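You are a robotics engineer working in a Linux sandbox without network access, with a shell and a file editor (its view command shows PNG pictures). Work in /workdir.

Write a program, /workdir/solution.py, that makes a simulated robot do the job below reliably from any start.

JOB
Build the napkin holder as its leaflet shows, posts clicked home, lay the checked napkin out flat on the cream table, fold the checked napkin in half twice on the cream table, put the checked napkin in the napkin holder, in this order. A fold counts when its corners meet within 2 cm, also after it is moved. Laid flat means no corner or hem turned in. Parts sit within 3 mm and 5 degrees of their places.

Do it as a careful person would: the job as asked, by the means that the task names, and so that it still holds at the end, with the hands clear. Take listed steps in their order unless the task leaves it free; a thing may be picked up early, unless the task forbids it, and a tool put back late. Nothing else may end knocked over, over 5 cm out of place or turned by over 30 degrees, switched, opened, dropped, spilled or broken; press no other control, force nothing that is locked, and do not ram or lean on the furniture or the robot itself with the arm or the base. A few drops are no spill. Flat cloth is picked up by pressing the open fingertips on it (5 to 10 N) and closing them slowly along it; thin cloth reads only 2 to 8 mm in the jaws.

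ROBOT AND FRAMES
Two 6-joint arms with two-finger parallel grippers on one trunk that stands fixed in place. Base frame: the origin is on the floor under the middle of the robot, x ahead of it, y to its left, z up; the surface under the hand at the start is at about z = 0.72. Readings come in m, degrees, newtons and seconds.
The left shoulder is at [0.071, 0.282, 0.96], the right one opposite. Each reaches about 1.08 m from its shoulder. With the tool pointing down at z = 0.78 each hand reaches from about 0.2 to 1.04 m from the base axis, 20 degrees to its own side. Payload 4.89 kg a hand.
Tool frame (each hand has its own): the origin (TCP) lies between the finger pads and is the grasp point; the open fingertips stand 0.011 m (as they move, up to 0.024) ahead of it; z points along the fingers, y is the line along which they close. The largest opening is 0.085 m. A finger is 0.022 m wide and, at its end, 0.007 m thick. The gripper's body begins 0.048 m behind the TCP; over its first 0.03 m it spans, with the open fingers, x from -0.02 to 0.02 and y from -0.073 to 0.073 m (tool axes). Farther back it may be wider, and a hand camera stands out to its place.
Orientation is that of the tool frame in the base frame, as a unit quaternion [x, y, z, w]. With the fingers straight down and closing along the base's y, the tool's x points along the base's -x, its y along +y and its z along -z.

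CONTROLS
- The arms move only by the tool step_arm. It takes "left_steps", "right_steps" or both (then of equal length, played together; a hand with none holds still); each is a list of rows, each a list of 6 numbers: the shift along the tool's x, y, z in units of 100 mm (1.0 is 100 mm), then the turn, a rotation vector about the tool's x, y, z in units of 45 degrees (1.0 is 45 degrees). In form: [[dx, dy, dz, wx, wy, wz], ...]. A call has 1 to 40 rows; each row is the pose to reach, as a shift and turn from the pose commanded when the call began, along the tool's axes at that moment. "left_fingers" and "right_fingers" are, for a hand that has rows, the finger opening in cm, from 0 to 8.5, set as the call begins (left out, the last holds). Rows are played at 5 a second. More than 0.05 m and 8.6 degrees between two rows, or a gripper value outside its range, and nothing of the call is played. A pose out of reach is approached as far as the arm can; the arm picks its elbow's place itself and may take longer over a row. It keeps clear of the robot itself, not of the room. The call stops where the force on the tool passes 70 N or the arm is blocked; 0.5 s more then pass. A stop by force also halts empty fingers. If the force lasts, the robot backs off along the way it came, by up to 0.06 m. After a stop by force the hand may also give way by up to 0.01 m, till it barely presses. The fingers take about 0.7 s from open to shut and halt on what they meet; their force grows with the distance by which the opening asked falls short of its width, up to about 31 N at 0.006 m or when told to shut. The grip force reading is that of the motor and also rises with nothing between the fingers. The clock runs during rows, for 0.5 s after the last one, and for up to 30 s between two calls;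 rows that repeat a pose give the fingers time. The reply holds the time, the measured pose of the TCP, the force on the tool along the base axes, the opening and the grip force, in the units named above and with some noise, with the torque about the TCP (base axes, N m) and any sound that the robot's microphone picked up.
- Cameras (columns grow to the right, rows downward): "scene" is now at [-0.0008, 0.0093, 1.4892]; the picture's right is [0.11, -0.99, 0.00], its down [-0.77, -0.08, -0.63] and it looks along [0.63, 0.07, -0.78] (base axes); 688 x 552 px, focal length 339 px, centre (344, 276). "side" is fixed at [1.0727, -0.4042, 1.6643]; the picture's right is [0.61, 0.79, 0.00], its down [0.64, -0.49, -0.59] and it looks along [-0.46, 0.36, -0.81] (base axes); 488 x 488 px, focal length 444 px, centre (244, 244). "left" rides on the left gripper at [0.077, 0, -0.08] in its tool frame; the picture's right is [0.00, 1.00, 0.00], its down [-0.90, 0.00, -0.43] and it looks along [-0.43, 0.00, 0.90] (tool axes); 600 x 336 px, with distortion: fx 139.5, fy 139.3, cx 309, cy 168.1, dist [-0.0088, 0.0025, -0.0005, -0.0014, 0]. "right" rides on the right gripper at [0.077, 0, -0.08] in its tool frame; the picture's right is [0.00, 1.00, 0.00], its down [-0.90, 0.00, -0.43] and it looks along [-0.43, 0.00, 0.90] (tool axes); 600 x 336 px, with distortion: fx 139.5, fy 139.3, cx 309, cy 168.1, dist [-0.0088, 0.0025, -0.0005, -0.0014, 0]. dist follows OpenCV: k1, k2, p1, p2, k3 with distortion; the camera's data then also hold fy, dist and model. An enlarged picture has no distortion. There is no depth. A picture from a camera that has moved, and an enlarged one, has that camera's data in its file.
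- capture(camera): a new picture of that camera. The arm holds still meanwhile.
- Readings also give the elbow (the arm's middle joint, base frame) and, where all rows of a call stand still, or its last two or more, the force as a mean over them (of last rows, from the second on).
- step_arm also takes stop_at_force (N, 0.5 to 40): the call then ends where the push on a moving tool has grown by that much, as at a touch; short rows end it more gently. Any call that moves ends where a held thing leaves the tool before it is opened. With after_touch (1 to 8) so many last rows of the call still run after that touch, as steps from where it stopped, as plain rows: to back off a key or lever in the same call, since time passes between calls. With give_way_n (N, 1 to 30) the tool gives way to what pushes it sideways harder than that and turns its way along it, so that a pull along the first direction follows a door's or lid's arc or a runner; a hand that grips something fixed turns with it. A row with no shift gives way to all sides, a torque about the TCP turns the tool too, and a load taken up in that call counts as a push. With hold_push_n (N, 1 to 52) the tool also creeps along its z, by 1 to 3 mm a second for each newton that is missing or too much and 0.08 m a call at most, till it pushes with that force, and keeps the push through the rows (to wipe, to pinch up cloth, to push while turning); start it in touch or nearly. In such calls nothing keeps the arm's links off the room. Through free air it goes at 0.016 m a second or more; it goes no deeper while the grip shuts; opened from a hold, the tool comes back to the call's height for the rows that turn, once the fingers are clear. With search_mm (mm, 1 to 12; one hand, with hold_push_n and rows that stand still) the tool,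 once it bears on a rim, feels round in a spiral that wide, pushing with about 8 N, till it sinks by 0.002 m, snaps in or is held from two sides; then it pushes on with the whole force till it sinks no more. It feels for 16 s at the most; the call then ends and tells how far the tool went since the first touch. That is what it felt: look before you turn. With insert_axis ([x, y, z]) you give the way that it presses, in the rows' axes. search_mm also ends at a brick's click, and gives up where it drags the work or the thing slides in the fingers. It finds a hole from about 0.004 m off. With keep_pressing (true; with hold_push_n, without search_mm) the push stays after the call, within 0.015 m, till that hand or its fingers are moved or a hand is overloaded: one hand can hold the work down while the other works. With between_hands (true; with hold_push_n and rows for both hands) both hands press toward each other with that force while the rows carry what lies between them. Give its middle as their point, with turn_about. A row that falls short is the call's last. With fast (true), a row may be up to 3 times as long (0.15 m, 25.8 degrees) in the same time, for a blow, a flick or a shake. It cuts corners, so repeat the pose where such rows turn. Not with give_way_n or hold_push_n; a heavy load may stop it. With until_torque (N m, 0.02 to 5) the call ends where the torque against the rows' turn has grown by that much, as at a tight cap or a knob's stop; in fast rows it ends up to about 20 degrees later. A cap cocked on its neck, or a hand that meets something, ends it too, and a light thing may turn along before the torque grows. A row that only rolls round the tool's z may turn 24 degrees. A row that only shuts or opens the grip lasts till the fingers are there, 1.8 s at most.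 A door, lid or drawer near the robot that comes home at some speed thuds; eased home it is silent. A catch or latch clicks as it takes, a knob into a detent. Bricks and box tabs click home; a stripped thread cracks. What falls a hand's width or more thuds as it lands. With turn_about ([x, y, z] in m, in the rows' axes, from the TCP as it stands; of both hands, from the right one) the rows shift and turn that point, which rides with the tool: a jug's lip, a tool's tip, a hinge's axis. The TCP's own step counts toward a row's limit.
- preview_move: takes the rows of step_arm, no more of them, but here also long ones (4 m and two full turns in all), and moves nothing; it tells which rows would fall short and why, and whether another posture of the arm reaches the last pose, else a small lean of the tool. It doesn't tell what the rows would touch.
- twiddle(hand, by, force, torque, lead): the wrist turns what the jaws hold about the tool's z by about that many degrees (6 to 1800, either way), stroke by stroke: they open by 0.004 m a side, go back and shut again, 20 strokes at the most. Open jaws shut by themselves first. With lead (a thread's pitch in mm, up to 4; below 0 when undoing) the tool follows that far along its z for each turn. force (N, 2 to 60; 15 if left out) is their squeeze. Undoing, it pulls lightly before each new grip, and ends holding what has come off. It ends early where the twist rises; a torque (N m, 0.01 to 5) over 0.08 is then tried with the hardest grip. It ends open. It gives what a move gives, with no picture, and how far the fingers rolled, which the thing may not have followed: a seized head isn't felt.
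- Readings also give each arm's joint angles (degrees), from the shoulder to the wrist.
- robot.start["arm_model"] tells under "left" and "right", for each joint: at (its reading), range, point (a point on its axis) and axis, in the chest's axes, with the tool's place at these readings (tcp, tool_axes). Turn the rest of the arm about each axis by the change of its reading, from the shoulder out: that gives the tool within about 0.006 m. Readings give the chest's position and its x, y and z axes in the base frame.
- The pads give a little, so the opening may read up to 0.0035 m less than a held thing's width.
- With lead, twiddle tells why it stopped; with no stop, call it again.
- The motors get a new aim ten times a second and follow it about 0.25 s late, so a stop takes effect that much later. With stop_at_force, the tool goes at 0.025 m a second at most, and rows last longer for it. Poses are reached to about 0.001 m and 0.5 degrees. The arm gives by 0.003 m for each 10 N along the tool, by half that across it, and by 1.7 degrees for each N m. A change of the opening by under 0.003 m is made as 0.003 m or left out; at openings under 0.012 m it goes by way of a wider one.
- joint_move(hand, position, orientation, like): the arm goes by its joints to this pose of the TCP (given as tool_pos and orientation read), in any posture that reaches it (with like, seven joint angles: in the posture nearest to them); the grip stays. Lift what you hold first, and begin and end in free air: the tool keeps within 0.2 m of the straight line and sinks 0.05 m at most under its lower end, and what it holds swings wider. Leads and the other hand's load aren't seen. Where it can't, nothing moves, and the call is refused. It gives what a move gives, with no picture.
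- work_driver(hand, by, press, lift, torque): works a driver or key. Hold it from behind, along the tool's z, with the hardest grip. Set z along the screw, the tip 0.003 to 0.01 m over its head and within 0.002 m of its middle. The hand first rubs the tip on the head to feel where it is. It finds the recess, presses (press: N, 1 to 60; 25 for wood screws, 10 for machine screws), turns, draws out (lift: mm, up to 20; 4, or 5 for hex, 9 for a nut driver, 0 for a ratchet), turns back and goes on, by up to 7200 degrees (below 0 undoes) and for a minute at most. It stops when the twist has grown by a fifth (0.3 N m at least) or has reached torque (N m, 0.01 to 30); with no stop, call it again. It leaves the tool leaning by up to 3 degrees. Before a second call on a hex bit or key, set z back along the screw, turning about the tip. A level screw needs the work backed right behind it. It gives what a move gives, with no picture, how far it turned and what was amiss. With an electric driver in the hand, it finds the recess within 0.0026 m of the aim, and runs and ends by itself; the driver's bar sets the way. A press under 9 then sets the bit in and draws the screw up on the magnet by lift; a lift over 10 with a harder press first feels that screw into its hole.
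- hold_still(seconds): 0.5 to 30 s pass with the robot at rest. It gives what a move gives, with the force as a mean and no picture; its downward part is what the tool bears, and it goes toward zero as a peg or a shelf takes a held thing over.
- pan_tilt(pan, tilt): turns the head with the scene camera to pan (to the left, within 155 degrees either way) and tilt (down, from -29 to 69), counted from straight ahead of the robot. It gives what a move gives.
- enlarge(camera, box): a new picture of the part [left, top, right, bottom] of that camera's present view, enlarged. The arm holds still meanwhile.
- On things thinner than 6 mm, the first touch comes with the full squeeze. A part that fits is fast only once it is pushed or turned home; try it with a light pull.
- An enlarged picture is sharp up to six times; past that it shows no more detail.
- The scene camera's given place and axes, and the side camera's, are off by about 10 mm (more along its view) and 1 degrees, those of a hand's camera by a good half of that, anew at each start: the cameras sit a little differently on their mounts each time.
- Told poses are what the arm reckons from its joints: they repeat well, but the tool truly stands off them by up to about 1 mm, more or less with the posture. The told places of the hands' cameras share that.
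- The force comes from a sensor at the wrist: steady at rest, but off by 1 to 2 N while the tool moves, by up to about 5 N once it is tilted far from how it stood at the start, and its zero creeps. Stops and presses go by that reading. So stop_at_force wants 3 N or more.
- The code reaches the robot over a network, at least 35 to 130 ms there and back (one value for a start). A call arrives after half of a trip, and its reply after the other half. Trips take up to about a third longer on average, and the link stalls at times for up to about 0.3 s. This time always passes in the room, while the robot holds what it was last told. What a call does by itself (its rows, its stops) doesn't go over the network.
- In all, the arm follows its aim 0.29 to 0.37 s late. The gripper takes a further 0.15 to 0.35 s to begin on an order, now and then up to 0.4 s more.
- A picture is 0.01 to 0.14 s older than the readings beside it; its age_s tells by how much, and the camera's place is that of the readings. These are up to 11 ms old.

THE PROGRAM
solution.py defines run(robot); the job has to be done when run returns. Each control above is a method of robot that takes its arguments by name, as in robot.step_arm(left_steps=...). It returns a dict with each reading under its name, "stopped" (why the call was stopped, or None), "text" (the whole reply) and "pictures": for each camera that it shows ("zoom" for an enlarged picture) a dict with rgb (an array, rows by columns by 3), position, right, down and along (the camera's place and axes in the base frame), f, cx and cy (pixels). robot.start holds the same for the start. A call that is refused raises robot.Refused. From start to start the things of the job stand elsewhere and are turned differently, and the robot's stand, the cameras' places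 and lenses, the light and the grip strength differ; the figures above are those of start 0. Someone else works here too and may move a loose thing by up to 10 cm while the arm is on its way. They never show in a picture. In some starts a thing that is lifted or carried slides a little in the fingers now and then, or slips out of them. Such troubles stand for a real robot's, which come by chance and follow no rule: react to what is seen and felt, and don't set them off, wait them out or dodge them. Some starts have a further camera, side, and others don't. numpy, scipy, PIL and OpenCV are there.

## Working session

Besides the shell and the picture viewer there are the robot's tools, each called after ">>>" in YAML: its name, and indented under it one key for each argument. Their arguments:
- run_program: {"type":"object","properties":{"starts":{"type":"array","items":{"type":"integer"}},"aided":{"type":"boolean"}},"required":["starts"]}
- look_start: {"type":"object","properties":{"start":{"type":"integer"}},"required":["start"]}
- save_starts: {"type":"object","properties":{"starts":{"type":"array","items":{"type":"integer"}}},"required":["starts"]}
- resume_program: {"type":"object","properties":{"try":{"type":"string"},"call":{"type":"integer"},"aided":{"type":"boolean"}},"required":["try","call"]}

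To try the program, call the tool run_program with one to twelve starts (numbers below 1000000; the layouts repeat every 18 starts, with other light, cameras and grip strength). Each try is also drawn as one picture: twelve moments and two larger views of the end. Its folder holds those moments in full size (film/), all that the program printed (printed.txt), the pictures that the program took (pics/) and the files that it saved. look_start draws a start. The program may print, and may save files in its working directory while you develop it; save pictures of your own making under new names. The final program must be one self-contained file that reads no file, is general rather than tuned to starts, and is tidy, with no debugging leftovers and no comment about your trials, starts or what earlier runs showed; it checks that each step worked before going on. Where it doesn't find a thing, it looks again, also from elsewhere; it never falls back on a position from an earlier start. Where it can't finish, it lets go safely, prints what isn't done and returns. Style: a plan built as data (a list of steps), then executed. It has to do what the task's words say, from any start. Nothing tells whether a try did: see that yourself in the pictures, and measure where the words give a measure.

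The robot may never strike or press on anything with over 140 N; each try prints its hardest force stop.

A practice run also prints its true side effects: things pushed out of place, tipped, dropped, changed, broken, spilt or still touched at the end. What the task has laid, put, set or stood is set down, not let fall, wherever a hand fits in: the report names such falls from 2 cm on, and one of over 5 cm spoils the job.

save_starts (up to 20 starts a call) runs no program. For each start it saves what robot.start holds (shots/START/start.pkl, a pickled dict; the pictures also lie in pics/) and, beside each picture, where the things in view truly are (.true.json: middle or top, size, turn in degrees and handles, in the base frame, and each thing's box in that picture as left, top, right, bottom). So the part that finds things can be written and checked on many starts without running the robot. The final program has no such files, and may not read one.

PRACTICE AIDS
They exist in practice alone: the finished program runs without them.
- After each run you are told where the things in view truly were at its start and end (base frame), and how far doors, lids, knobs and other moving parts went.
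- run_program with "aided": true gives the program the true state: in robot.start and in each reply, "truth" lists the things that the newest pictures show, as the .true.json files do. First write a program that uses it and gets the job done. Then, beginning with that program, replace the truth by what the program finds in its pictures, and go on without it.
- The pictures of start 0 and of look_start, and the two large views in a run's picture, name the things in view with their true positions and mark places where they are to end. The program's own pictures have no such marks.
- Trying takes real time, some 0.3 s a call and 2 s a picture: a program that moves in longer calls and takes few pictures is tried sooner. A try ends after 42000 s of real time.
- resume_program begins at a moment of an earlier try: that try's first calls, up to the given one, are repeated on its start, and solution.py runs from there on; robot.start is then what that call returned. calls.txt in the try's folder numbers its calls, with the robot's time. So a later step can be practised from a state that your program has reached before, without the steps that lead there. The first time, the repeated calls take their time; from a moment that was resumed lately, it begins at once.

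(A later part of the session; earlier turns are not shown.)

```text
truly, at the end (base frame, m): oak slat middle [0.643, -0.255, 0.76], turned 179.0 degrees; oak slat middle [0.641, -0.475, 0.76], turned 180.0 degrees; oak slat middle [0.533, -0.364, 0.76], turned -91.0 degrees; oak slat middle [0.753, -0.366, 0.76], turned 90.0 degrees; grooved post middle [0.751, -0.477, 0.756], turned -92.0 degrees; grooved post middle [0.531, -0.474, 0.756], turned 0.0 degrees; grooved post middle [0.534, -0.254, 0.756], turned 180.0 degrees; grooved post middle [0.754, -0.257, 0.756], turned -180.0 degrees; checked napkin middle [0.639, 0.164, 0.732], its own corners [[0.658, 0.083, 0.721], [0.645, -0.041, 0.723], [0.653, 0.143, 0.721], [0.623, 0.337, 0.721]], 39% lying open; cream table top [0.785, -0.27, 0.72], turned -90.0 degrees; napkin holder top [0.643, -0.365, 0.732], turned 89.0 degrees
click the far left post home: the part is no longer where it was
Traceback (most recent call last):
  File "solution.py", line 2634, in run
    undone = work_through(bench, mishaps)
  File "solution.py", line 2619, in work_through
    step.action(bench, *step.arguments)
    ~~~~~~~~~~~^^^^^^^^^^^^^^^^^^^^^^^^
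  File "solution.py", line 2221, in lay_flat
    napkin = smooth(bench, see_napkin(bench))
                           ~~~~~~~~~~^^^^^^^
  File "solution.py", line 1617, in see_napkin
    dbg_cloth(bench, view, napkin, whole)
    ~~~~~~~~~^^^^^^^^^^^^^^^^^^^^^^^^^^^^
  File "solution.py", line 2512, in dbg_cloth
    pickle.dump(dict(truth=t, table=bench.table, holder=bench.holder, spot=bench.spot, trail=bench.trail, back=(bench.back, bench.back_end), middle=None if napkin is None else napkin.middle, call=bench.rig.n, fitted=list(bench.fitted), eyes={h: (e.mount, e.trim, e.white, e.lens.f, e.lens.centre) for h, e in bench.eyes.items()}, more={k: v for k, v in vars(bench).items() if k not in ('rig', 'eyes', 'fitted', 'loose', 'load')}), open(f'd{DBG:03d}_state.pk', 'wb'))
    ~~~~~~~~~~~^^^^^^^^^^^^^^^^^^^^^^^^^^^^^^^^^^^^^^^^^^^^^^^^^^^^^^^^^^^^^^^^^^^^^^^^^^^^^^^^^^^^^^^^^^^^^^^^^^^^^^^^^^^^^^^^^^^^^^^^^^^^^^^^^^^^^^^^^^^^^^^^^^^^^^^^^^^^^^^^^^^^^^^^^^^^^^^^^^^^^^^^^^^^^^^^^^^^^^^^^^^^^^^^^^^^^^^^^^^^^^^^^^^^^^^^^^^^^^^^^^^^^^^^^^^^^^^^^^^^^^^^^^^^^^^^^^^^^^^^^^^^^^^^^^^^^^^^^^^^^^^^^^^^^^^^^^^^^^^^^^^^^^^^^^^^^^^^^^^^^^^^^^^^^^^^^^^^^^^^^^^^^^^^^^^^^^^^^^^^^^^^^^^^^^^^^^^^^^^^^^^^^^^^^^^^^^^^^^^^^^^^^^^^^^^^^^^^^^^^^^^^^^^^^^^
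_pickle.PicklingError: Can't pickle <class '<run_path>.Grasp'>: import of module '<run_path>' failed

start 91: the program crashed; ended at 642 s after 317 calls; force stops 0; side effects: none; picture: runs/061_start91/film.png
truly, at the start (base frame, m): oak slat middle [0.624, 0.128, 0.736], turned -92.0 degrees; oak slat middle [0.575, 0.074, 0.736], turned 81.0 degrees; oak slat middle [0.854, -0.114, 0.736], turned -4.0 degrees; oak slat middle [0.815, -0.181, 0.736], turned 6.0 degrees; grooved post middle [0.653, -0.322, 0.735], turned -180.0 degrees; grooved post middle [0.756, -0.276, 0.735], turned 151.0 degrees; grooved post middle [0.658, -0.221, 0.735], turned -149.0 degrees; grooved post middle [0.637, -0.134, 0.735], turned 92.0 degrees; checked napkin middle [0.812, 0.461, 0.741], its own corners [[0.74, 0.455, 0.721], [0.833, 0.373, 0.721], [0.902, 0.505, 0.745], [0.774, 0.589, 0.722]], 23% lying open; cream table top [0.885, -0.27, 0.72], turned -90.0 degrees; napkin holder top [0.79, 0.045, 0.732], turned -90.0 degrees
truly, at the end (base frame, m): oak slat middle [0.762, -0.285, 0.76], turned -179.0 degrees; oak slat middle [0.765, -0.505, 0.76], turned -179.0 degrees; oak slat middle [0.654, -0.395, 0.76], turned -89.0 degrees; oak slat middle [0.873, -0.393, 0.76], turned -89.0 degrees; grooved post middle [0.652, -0.286, 0.756], turned -180.0 degrees; grooved post middle [0.655, -0.506, 0.756], turned -179.0 degrees; grooved post middle [0.875, -0.504, 0.756], turned -90.0 degrees; grooved post middle [0.872, -0.284, 0.756], turned -180.0 degrees; checked napkin middle [0.738, 0.018, 0.733], its own corners [[0.728, 0.103, 0.725], [0.748, 0.206, 0.722], [0.68, 0.077, 0.722], [0.734, -0.187, 0.721]], 32% lying open; cream table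 top [0.885, -0.27, 0.72], turned -90.0 degrees; napkin holder top [0.764, -0.395, 0.732], turned -89.0 degrees
slide the left slat in: the part has slipped in or out of the fingers
Traceback (most recent call last):
  File "solution.py", line 2634, in run
    undone = work_through(bench, mishaps)
  File "solution.py", line 2619, in work_through
    step.action(bench, *step.arguments)
    ~~~~~~~~~~~^^^^^^^^^^^^^^^^^^^^^^^^
  File "solution.py", line 2221, in lay_flat
    napkin = smooth(bench, see_napkin(bench))
                           ~~~~~~~~~~^^^^^^^
  File "solution.py", line 1617, in see_napkin
    dbg_cloth(bench, view, napkin, whole)
    ~~~~~~~~~^^^^^^^^^^^^^^^^^^^^^^^^^^^^
  File "solution.py", line 2512, in dbg_cloth
    pickle.dump(dict(truth=t, table=bench.table, holder=bench.holder, spot=bench.spot, trail=bench.trail, back=(bench.back, bench.back_end), middle=None if napkin is None else napkin.middle, call=bench.rig.n, fitted=list(bench.fitted), eyes={h: (e.mount, e.trim, e.white, e.lens.f, e.lens.centre) for h, e in bench.eyes.items()}, more={k: v for k, v in vars(bench).items() if k not in ('rig', 'eyes', 'fitted', 'loose', 'load')}), open(f'd{DBG:03d}_state.pk', 'wb'))
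    ~~~~~~~~~~~^^^^^^^^^^^^^^^^^^^^^^^^^^^^^^^^^^^^^^^^^^^^^^^^^^^^^^^^^^^^^^^^^^^^^^^^^^^^^^^^^^^^^^^^^^^^^^^^^^^^^^^^^^^^^^^^^^^^^^^^^^^^^^^^^^^^^^^^^^^^^^^^^^^^^^^^^^^^^^^^^^^^^^^^^^^^^^^^^^^^^^^^^^^^^^^^^^^^^^^^^^^^^^^^^^^^^^^^^^^^^^^^^^^^^^^^^^^^^^^^^^^^^^^^^^^^^^^^^^^^^^^^^^^^^^^^^^^^^^^^^^^^^^^^^^^^^^^^^^^^^^^^^^^^^^^^^^^^^^^^^^^^^^^^^^^^^^^^^^^^^^^^^^^^^^^^^^^^^^^^^^^^^^^^^^^^^^^^^^^^^^^^^^^^^^^^^^^^^^^^^^^^^^^^^^^^^^^^^^^^^^^^^^^^^^^^^^^^^^^^^^^^^^^^^^^
_pickle.PicklingError: Can't pickle <class '<run_path>.Grasp'>: import of module '<run_path>' failed

start 92: the program crashed; ended at 674 s after 333 calls; force stops 0; side effects: none; picture: runs/061_start92/film.png
truly, at the start (base frame, m): oak slat middle [0.673, 0.055, 0.736], turned -97.0 degrees; oak slat middle [0.618, -0.005, 0.736], turned -94.0 degrees; oak slat middle [0.863, -0.12, 0.736], turned 0.0 degrees; oak slat middle [0.962, -0.248, 0.736], turned 127.0 degrees; grooved post middle [0.741, -0.319, 0.735], turned 112.0 degrees; grooved post middle [0.656, -0.28, 0.735], turned -30.0 degrees; grooved post middle [0.768, -0.171, 0.735], turned 94.0 degrees; grooved post middle [0.853, -0.263, 0.735], turned 158.0 degrees; checked napkin middle [0.893, 0.466, 0.739], its own corners [[0.841, 0.461, 0.738], [0.896, 0.364, 0.723], [0.904, 0.504, 0.756], [0.843, 0.587, 0.721]], 22% lying open; cream table top [0.935, -0.27, 0.72], turned -90.0 degrees; napkin holder top [0.84, 0.045, 0.732], turned -90.0 degrees; napkin holder middle [0.84, 0.045, 0.73], turned -90.0 degrees
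truly, at the end (base frame, m): oak slat middle [0.711, -0.285, 0.76], turned -1.0 degrees; oak slat middle [0.707, -0.506, 0.76], turned -1.0 degrees; oak slat middle [0.599, -0.394, 0.76], turned -91.0 degrees; oak slat middle [0.819, -0.396, 0.76], turned -91.0 degrees; grooved post middle [0.598, -0.504, 0.756], turned 89.0 degrees; grooved post middle [0.6, -0.284, 0.756], turned 179.0 degrees; grooved post middle [0.82, -0.287, 0.756], turned 178.0 degrees; grooved post middle [0.818, -0.507, 0.756], turned 180.0 degrees; checked napkin middle [0.763, 0.0, 0.729], its own corners [[0.761, 0.047, 0.721], [0.777, 0.201, 0.724], [0.788, 0.005, 0.721], [0.743, -0.183, 0.721]], 41% lying open; cream table top [0.935, -0.27, 0.72], turned -90.0 degrees; napkin holder top [0.709, -0.395, 0.732], turned -91.0 degrees
Traceback (most recent call last):
  File "solution.py", line 2634, in run
    undone = work_through(bench, mishaps)
  File "solution.py", line 2619, in work_through
    step.action(bench, *step.arguments)
    ~~~~~~~~~~~^^^^^^^^^^^^^^^^^^^^^^^^
  File "solution.py", line 2221, in lay_flat
    napkin = smooth(bench, see_napkin(bench))
                           ~~~~~~~~~~^^^^^^^
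  File "solution.py", line 1617, in see_napkin
    dbg_cloth(bench, view, napkin, whole)
    ~~~~~~~~~^^^^^^^^^^^^^^^^^^^^^^^^^^^^
  File "solution.py", line 2512, in dbg_cloth
    pickle.dump(dict(truth=t, table=bench.table, holder=bench.holder, spot=bench.spot, trail=bench.trail, back=(bench.back, bench.back_end), middle=None if napkin is None else napkin.middle, call=bench.rig.n, fitted=list(bench.fitted), eyes={h: (e.mount, e.trim, e.white, e.lens.f, e.lens.centre) for h, e in bench.eyes.items()}, more={k: v for k, v in vars(bench).items() if k not in ('rig', 'eyes', 'fitted', 'loose', 'load')}), open(f'd{DBG:03d}_state.pk', 'wb'))
    ~~~~~~~~~~~^^^^^^^^^^^^^^^^^^^^^^^^^^^^^^^^^^^^^^^^^^^^^^^^^^^^^^^^^^^^^^^^^^^^^^^^^^^^^^^^^^^^^^^^^^^^^^^^^^^^^^^^^^^^^^^^^^^^^^^^^^^^^^^^^^^^^^^^^^^^^^^^^^^^^^^^^^^^^^^^^^^^^^^^^^^^^^^^^^^^^^^^^^^^^^^^^^^^^^^^^^^^^^^^^^^^^^^^^^^^^^^^^^^^^^^^^^^^^^^^^^^^^^^^^^^^^^^^^^^^^^^^^^^^^^^^^^^^^^^^^^^^^^^^^^^^^^^^^^^^^^^^^^^^^^^^^^^^^^^^^^^^^^^^^^^^^^^^^^^^^^^^^^^^^^^^^^^^^^^^^^^^^^^^^^^^^^^^^^^^^^^^^^^^^^^^^^^^^^^^^^^^^^^^^^^^^^^^^^^^^^^^^^^^^^^^^^^^^^^^^^^^^^^^^^^
_pickle.PicklingError: Can't pickle <class '<run_path>.Grasp'>: import of module '<run_path>' failed

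start 93: the program crashed; ended at 612 s after 309 calls; force stops 0; side effects: none; picture: runs/061_start93/film.png
truly, at the start (base frame, m): oak slat middle [0.52, 0.038, 0.736], turned -88.0 degrees; oak slat middle [0.467, -0.04, 0.736], turned -101.0 degrees; oak slat middle [0.723, -0.295, 0.736], turned -153.0 degrees; oak slat middle [0.69, -0.176, 0.736], turned -1.0 degrees; grooved post middle [0.613, -0.126, 0.735], turned -56.0 degrees; grooved post middle [0.585, -0.239, 0.735], turned 72.0 degrees; grooved post middle [0.498, -0.293, 0.735], turned -146.0 degrees; grooved post middle [0.499, -0.213, 0.735], turned 42.0 degrees; checked napkin middle [0.726, 0.487, 0.744], its own corners [[0.68, 0.533, 0.721], [0.73, 0.402, 0.727], [0.808, 0.537, 0.731], [0.717, 0.624, 0.721]], 21% lying open; cream table top [0.785, -0.27, 0.72], turned -90.0 degrees; napkin holder top [0.69, 0.045, 0.732], turned -90.0 degrees; napkin holder middle [0.69, 0.045, 0.73], turned -90.0 degrees; napkin holder leaflet middle [0.936, -0.062, 0.853], turned -89.0 degrees
truly, at the end (base frame, m): oak slat middle [0.661, -0.27, 0.76], turned -180.0 degrees; oak slat middle [0.662, -0.491, 0.76], turned 0.0 degrees; oak slat middle [0.552, -0.381, 0.76], turned 90.0 degrees; oak slat middle [0.771, -0.38, 0.76], turned 90.0 degrees; grooved post middle [0.552, -0.491, 0.756], turned 1.0 degrees; grooved post middle [0.551, -0.271, 0.756], turned -180.0 degrees; grooved post middle [0.772, -0.49, 0.756], turned -180.0 degrees; grooved post middle [0.771, -0.27, 0.756], turned -179.0 degrees; checked napkin middle [0.609, 0.131, 0.732], its own corners [[0.634, 0.036, 0.723], [0.646, -0.069, 0.724], [0.665, 0.098, 0.721], [0.604, 0.354, 0.735]], 37%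 lying open; cream table top [0.785, -0.27, 0.72], turned -90.0 degrees; napkin holder top [0.662, -0.381, 0.732], turned -90.0 degrees; napkin holder leaflet middle [0.936, -0.062, 0.853], turned -89.0 degrees
click the far right post home: the right hand did not get there: None
Traceback (most recent call last):
  File "solution.py", line 2634, in run
    undone = work_through(bench, mishaps)
  File "solution.py", line 2619, in work_through
    step.action(bench, *step.arguments)
    ~~~~~~~~~~~^^^^^^^^^^^^^^^^^^^^^^^^
  File "solution.py", line 2221, in lay_flat
    napkin = smooth(bench, see_napkin(bench))
                           ~~~~~~~~~~^^^^^^^
  File "solution.py", line 1617, in see_napkin
    dbg_cloth(bench, view, napkin, whole)
    ~~~~~~~~~^^^^^^^^^^^^^^^^^^^^^^^^^^^^
  File "solution.py", line 2512, in dbg_cloth
    pickle.dump(dict(truth=t, table=bench.table, holder=bench.holder, spot=bench.spot, trail=bench.trail, back=(bench.back, bench.back_end), middle=None if napkin is None else napkin.middle, call=bench.rig.n, fitted=list(bench.fitted), eyes={h: (e.mount, e.trim, e.white, e.lens.f, e.lens.centre) for h, e in bench.eyes.items()}, more={k: v for k, v in vars(bench).items() if k not in ('rig', 'eyes', 'fitted', 'loose', 'load')}), open(f'd{DBG:03d}_state.pk', 'wb'))
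    ~~~~~~~~~~~^^^^^^^^^^^^^^^^^^^^^^^^^^^^^^^^^^^^^^^^^^^^^^^^^^^^^^^^^^^^^^^^^^^^^^^^^^^^^^^^^^^^^^^^^^^^^^^^^^^^^^^^^^^^^^^^^^^^^^^^^^^^^^^^^^^^^^^^^^^^^^^^^^^^^^^^^^^^^^^^^^^^^^^^^^^^^^^^^^^^^^^^^^^^^^^^^^^^^^^^^^^^^^^^^^^^^^^^^^^^^^^^^^^^^^^^^^^^^^^^^^^^^^^^^^^^^^^^^^^^^^^^^^^^^^^^^^^^^^^^^^^^^^^^^^^^^^^^^^^^^^^^^^^^^^^^^^^^^^^^^^^^^^^^^^^^^^^^^^^^^^^^^^^^^^^^^^^^^^^^^^^^^^^^^^^^^^^^^^^^^^^^^^^^^^^^^^^^^^^^^^^^^^^^^^^^^^^^^^^^^^^^^^^^^^^^^^^^^^^^^^^^^^^^^^^
_pickle.PicklingError: Can't pickle <class '<run_path>.Grasp'>: import of module '<run_path>' failed

start 94: the program crashed; ended at 607 s after 357 calls; force stops 0; side effects: none; picture: runs/061_start94/film.png
truly, at the start (base frame, m): oak slat middle [0.427, -0.317, 0.736], turned -87.0 degrees; oak slat middle [0.388, -0.315, 0.736], turned -93.0 degrees; oak slat middle [0.605, -0.526, 0.736], turned 5.0 degrees; oak slat middle [0.613, -0.565, 0.736], turned 0.0 degrees; grooved post middle [0.5, -0.647, 0.735], turned 38.0 degrees; grooved post middle [0.418, -0.613, 0.735], turned -121.0 degrees; grooved post middle [0.614, -0.704, 0.735], turned 95.0 degrees; grooved post middle [0.608, -0.634, 0.735], turned 73.0 degrees; checked napkin middle [0.578, 0.047, 0.739], its own corners [[0.524, 0.048, 0.728], [0.571, -0.053, 0.723], [0.582, 0.127, 0.744], [0.543, 0.164, 0.721]], 19% lying open; cream table top [0.685, -0.67, 0.72], turned -90.0 degrees; napkin holder top [0.59, -0.355, 0.732], turned -90.0 degrees; napkin holder middle [0.59, -0.355, 0.73], turned -90.0 degrees
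truly, at the end (base frame, m): oak slat middle [0.584, -0.267, 0.76], turned 0.0 degrees; oak slat middle [0.583, -0.487, 0.76], turned 0.0 degrees; oak slat middle [0.475, -0.376, 0.76], turned 90.0 degrees; oak slat middle [0.694, -0.376, 0.76], turned 90.0 degrees; grooved post middle [0.694, -0.267, 0.756], turned -177.0 degrees; grooved post middle [0.474, -0.487, 0.756], turned -91.0 degrees; grooved post middle [0.694, -0.487, 0.756], turned -180.0 degrees; grooved post middle [0.474, -0.267, 0.756], turned 0.0 degrees; checked napkin middle [0.614, 0.097, 0.734], its own corners [[0.628, -0.003, 0.721], [0.662, -0.09, 0.723], [0.674, 0.196, 0.721], [0.654, 0.245, 0.721]], 37% lying open; cream table top [0.685, -0.67, 0.72], turned -90.0 degrees; napkin holder top [0.584, -0.377, 0.732], turned -90.0 degrees
click the near left post home: the fingers did not shut on the part
click the near right post home: the part has slipped in or out of the fingers
slide the far slat in: the part does not go in
Traceback (most recent call last):
  File "solution.py", line 2634, in run
    undone = work_through(bench, mishaps)
  File "solution.py", line 2619, in work_through
    step.action(bench, *step.arguments)
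    ~~~~~~~~~~~^^^^^^^^^^^^^^^^^^^^^^^^
  File "solution.py", line 2221, in lay_flat
    napkin = smooth(bench, see_napkin(bench))
                           ~~~~~~~~~~^^^^^^^
  File "solution.py", line 1617, in see_napkin
    dbg_cloth(bench, view, napkin, whole)
    ~~~~~~~~~^^^^^^^^^^^^^^^^^^^^^^^^^^^^
  File "solution.py", line 2512, in dbg_cloth
    pickle.dump(dict(truth=t, table=bench.table, holder=bench.holder, spot=bench.spot, trail=bench.trail, back=(bench.back, bench.back_end), middle=None if napkin is None else napkin.middle, call=bench.rig.n, fitted=list(bench.fitted), eyes={h: (e.mount, e.trim, e.white, e.lens.f, e.lens.centre) for h, e in bench.eyes.items()}, more={k: v for k, v in vars(bench).items() if k not in ('rig', 'eyes', 'fitted', 'loose', 'load')}), open(f'd{DBG:03d}_state.pk', 'wb'))
    ~~~~~~~~~~~^^^^^^^^^^^^^^^^^^^^^^^^^^^^^^^^^^^^^^^^^^^^^^^^^^^^^^^^^^^^^^^^^^^^^^^^^^^^^^^^^^^^^^^^^^^^^^^^^^^^^^^^^^^^^^^^^^^^^^^^^^^^^^^^^^^^^^^^^^^^^^^^^^^^^^^^^^^^^^^^^^^^^^^^^^^^^^^^^^^^^^^^^^^^^^^^^^^^^^^^^^^^^^^^^^^^^^^^^^^^^^^^^^^^^^^^^^^^^^^^^^^^^^^^^^^^^^^^^^^^^^^^^^^^^^^^^^^^^^^^^^^^^^^^^^^^^^^^^^^^^^^^^^^^^^^^^^^^^^^^^^^^^^^^^^^^^^^^^^^^^^^^^^^^^^^^^^^^^^^^^^^^^^^^^^^^^^^^^^^^^^^^^^^^^^^^^^^^^^^^^^^^^^^^^^^^^^^^^^^^^^^^^^^^^^^^^^^^^^^^^^^^^^^^^^^
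_pickle.PicklingError: Can't pickle <class '<run_path>.Grasp'>: import of module '<run_path>' failed

start 95: the program crashed; ended at 521 s after 293 calls; force stops 0; side effects: none; picture: runs/061_start95/film.png
truly, at the start (base frame, m): oak slat middle [0.565, 0.049, 0.736], turned 100.0 degrees; oak slat middle [0.513, 0.091, 0.736], turned 92.0 degrees; oak slat middle [0.76, -0.168, 0.736], turned -1.0 degrees; oak slat middle [0.741, -0.333, 0.736], turned 24.0 degrees; grooved post middle [0.692, -0.234, 0.735], turned -124.0 degrees; grooved post middle [0.82, -0.245, 0.735], turned -137.0 degrees; grooved post middle [0.587, -0.37, 0.735], turned 37.0 degrees; grooved post middle [0.621, -0.243, 0.735], turned 160.0 degrees; checked napkin middle [0.696, 0.369, 0.741], its own corners [[0.641, 0.382, 0.738], [0.721, 0.276, 0.722], [0.649, 0.333, 0.761], [0.615, 0.483, 0.721]], 19% lying open; cream table top [0.835, -0.32, 0.72], turned -90.0 degrees; napkin holder top [0.74, -0.005, 0.732], turned -90.0 degrees; napkin holder leaflet middle [1.038, -0.296, 0.853], turned -85.0 degrees; napkin holder middle [0.74, -0.005, 0.73], turned -90.0 degrees
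truly, at the end (base frame, m): oak slat middle [0.711, -0.29, 0.76], turned 180.0 degrees; oak slat middle [0.708, -0.51, 0.76], turned 180.0 degrees; oak slat middle [0.6, -0.399, 0.76], turned -91.0 degrees; oak slat middle [0.819, -0.4, 0.76], turned 90.0 degrees; grooved post middle [0.601, -0.289, 0.756], turned 179.0 degrees; grooved post middle [0.599, -0.509, 0.756], turned 89.0 degrees; grooved post middle [0.821, -0.291, 0.756], turned 179.0 degrees; grooved post middle [0.819, -0.511, 0.756], turned 179.0 degrees; checked napkin middle [0.691, 0.009, 0.73], its own corners [[0.698, 0.086, 0.721], [0.669, 0.218, 0.723], [0.621, 0.021, 0.721], [0.692, -0.212, 0.722]], 44% lying open; cream table top [0.835, -0.32, 0.72], turned -90.0 degrees; napkin holder top [0.71, -0.4, 0.732], turned -90.0 degrees
Traceback (most recent call last):
  File "solution.py", line 2634, in run
    undone = work_through(bench, mishaps)
  File "solution.py", line 2619, in work_through
    step.action(bench, *step.arguments)
    ~~~~~~~~~~~^^^^^^^^^^^^^^^^^^^^^^^^
  File "solution.py", line 2221, in lay_flat
    napkin = smooth(bench, see_napkin(bench))
                           ~~~~~~~~~~^^^^^^^
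  File "solution.py", line 1617, in see_napkin
    dbg_cloth(bench, view, napkin, whole)
    ~~~~~~~~~^^^^^^^^^^^^^^^^^^^^^^^^^^^^
  File "solution.py", line 2512, in dbg_cloth
    pickle.dump(dict(truth=t, table=bench.table, holder=bench.holder, spot=bench.spot, trail=bench.trail, back=(bench.back, bench.back_end), middle=None if napkin is None else napkin.middle, call=bench.rig.n, fitted=list(bench.fitted), eyes={h: (e.mount, e.trim, e.white, e.lens.f, e.lens.centre) for h, e in bench.eyes.items()}, more={k: v for k, v in vars(bench).items() if k not in ('rig', 'eyes', 'fitted', 'loose', 'load')}), open(f'd{DBG:03d}_state.pk', 'wb'))
    ~~~~~~~~~~~^^^^^^^^^^^^^^^^^^^^^^^^^^^^^^^^^^^^^^^^^^^^^^^^^^^^^^^^^^^^^^^^^^^^^^^^^^^^^^^^^^^^^^^^^^^^^^^^^^^^^^^^^^^^^^^^^^^^^^^^^^^^^^^^^^^^^^^^^^^^^^^^^^^^^^^^^^^^^^^^^^^^^^^^^^^^^^^^^^^^^^^^^^^^^^^^^^^^^^^^^^^^^^^^^^^^^^^^^^^^^^^^^^^^^^^^^^^^^^^^^^^^^^^^^^^^^^^^^^^^^^^^^^^^^^^^^^^^^^^^^^^^^^^^^^^^^^^^^^^^^^^^^^^^^^^^^^^^^^^^^^^^^^^^^^^^^^^^^^^^^^^^^^^^^^^^^^^^^^^^^^^^^^^^^^^^^^^^^^^^^^^^^^^^^^^^^^^^^^^^^^^^^^^^^^^^^^^^^^^^^^^^^^^^^^^^^^^^^^^^^^^^^^^^^^^
_pickle.PicklingError: Can't pickle <class '<run_path>.Grasp'>: import of module '<run_path>' failed
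```

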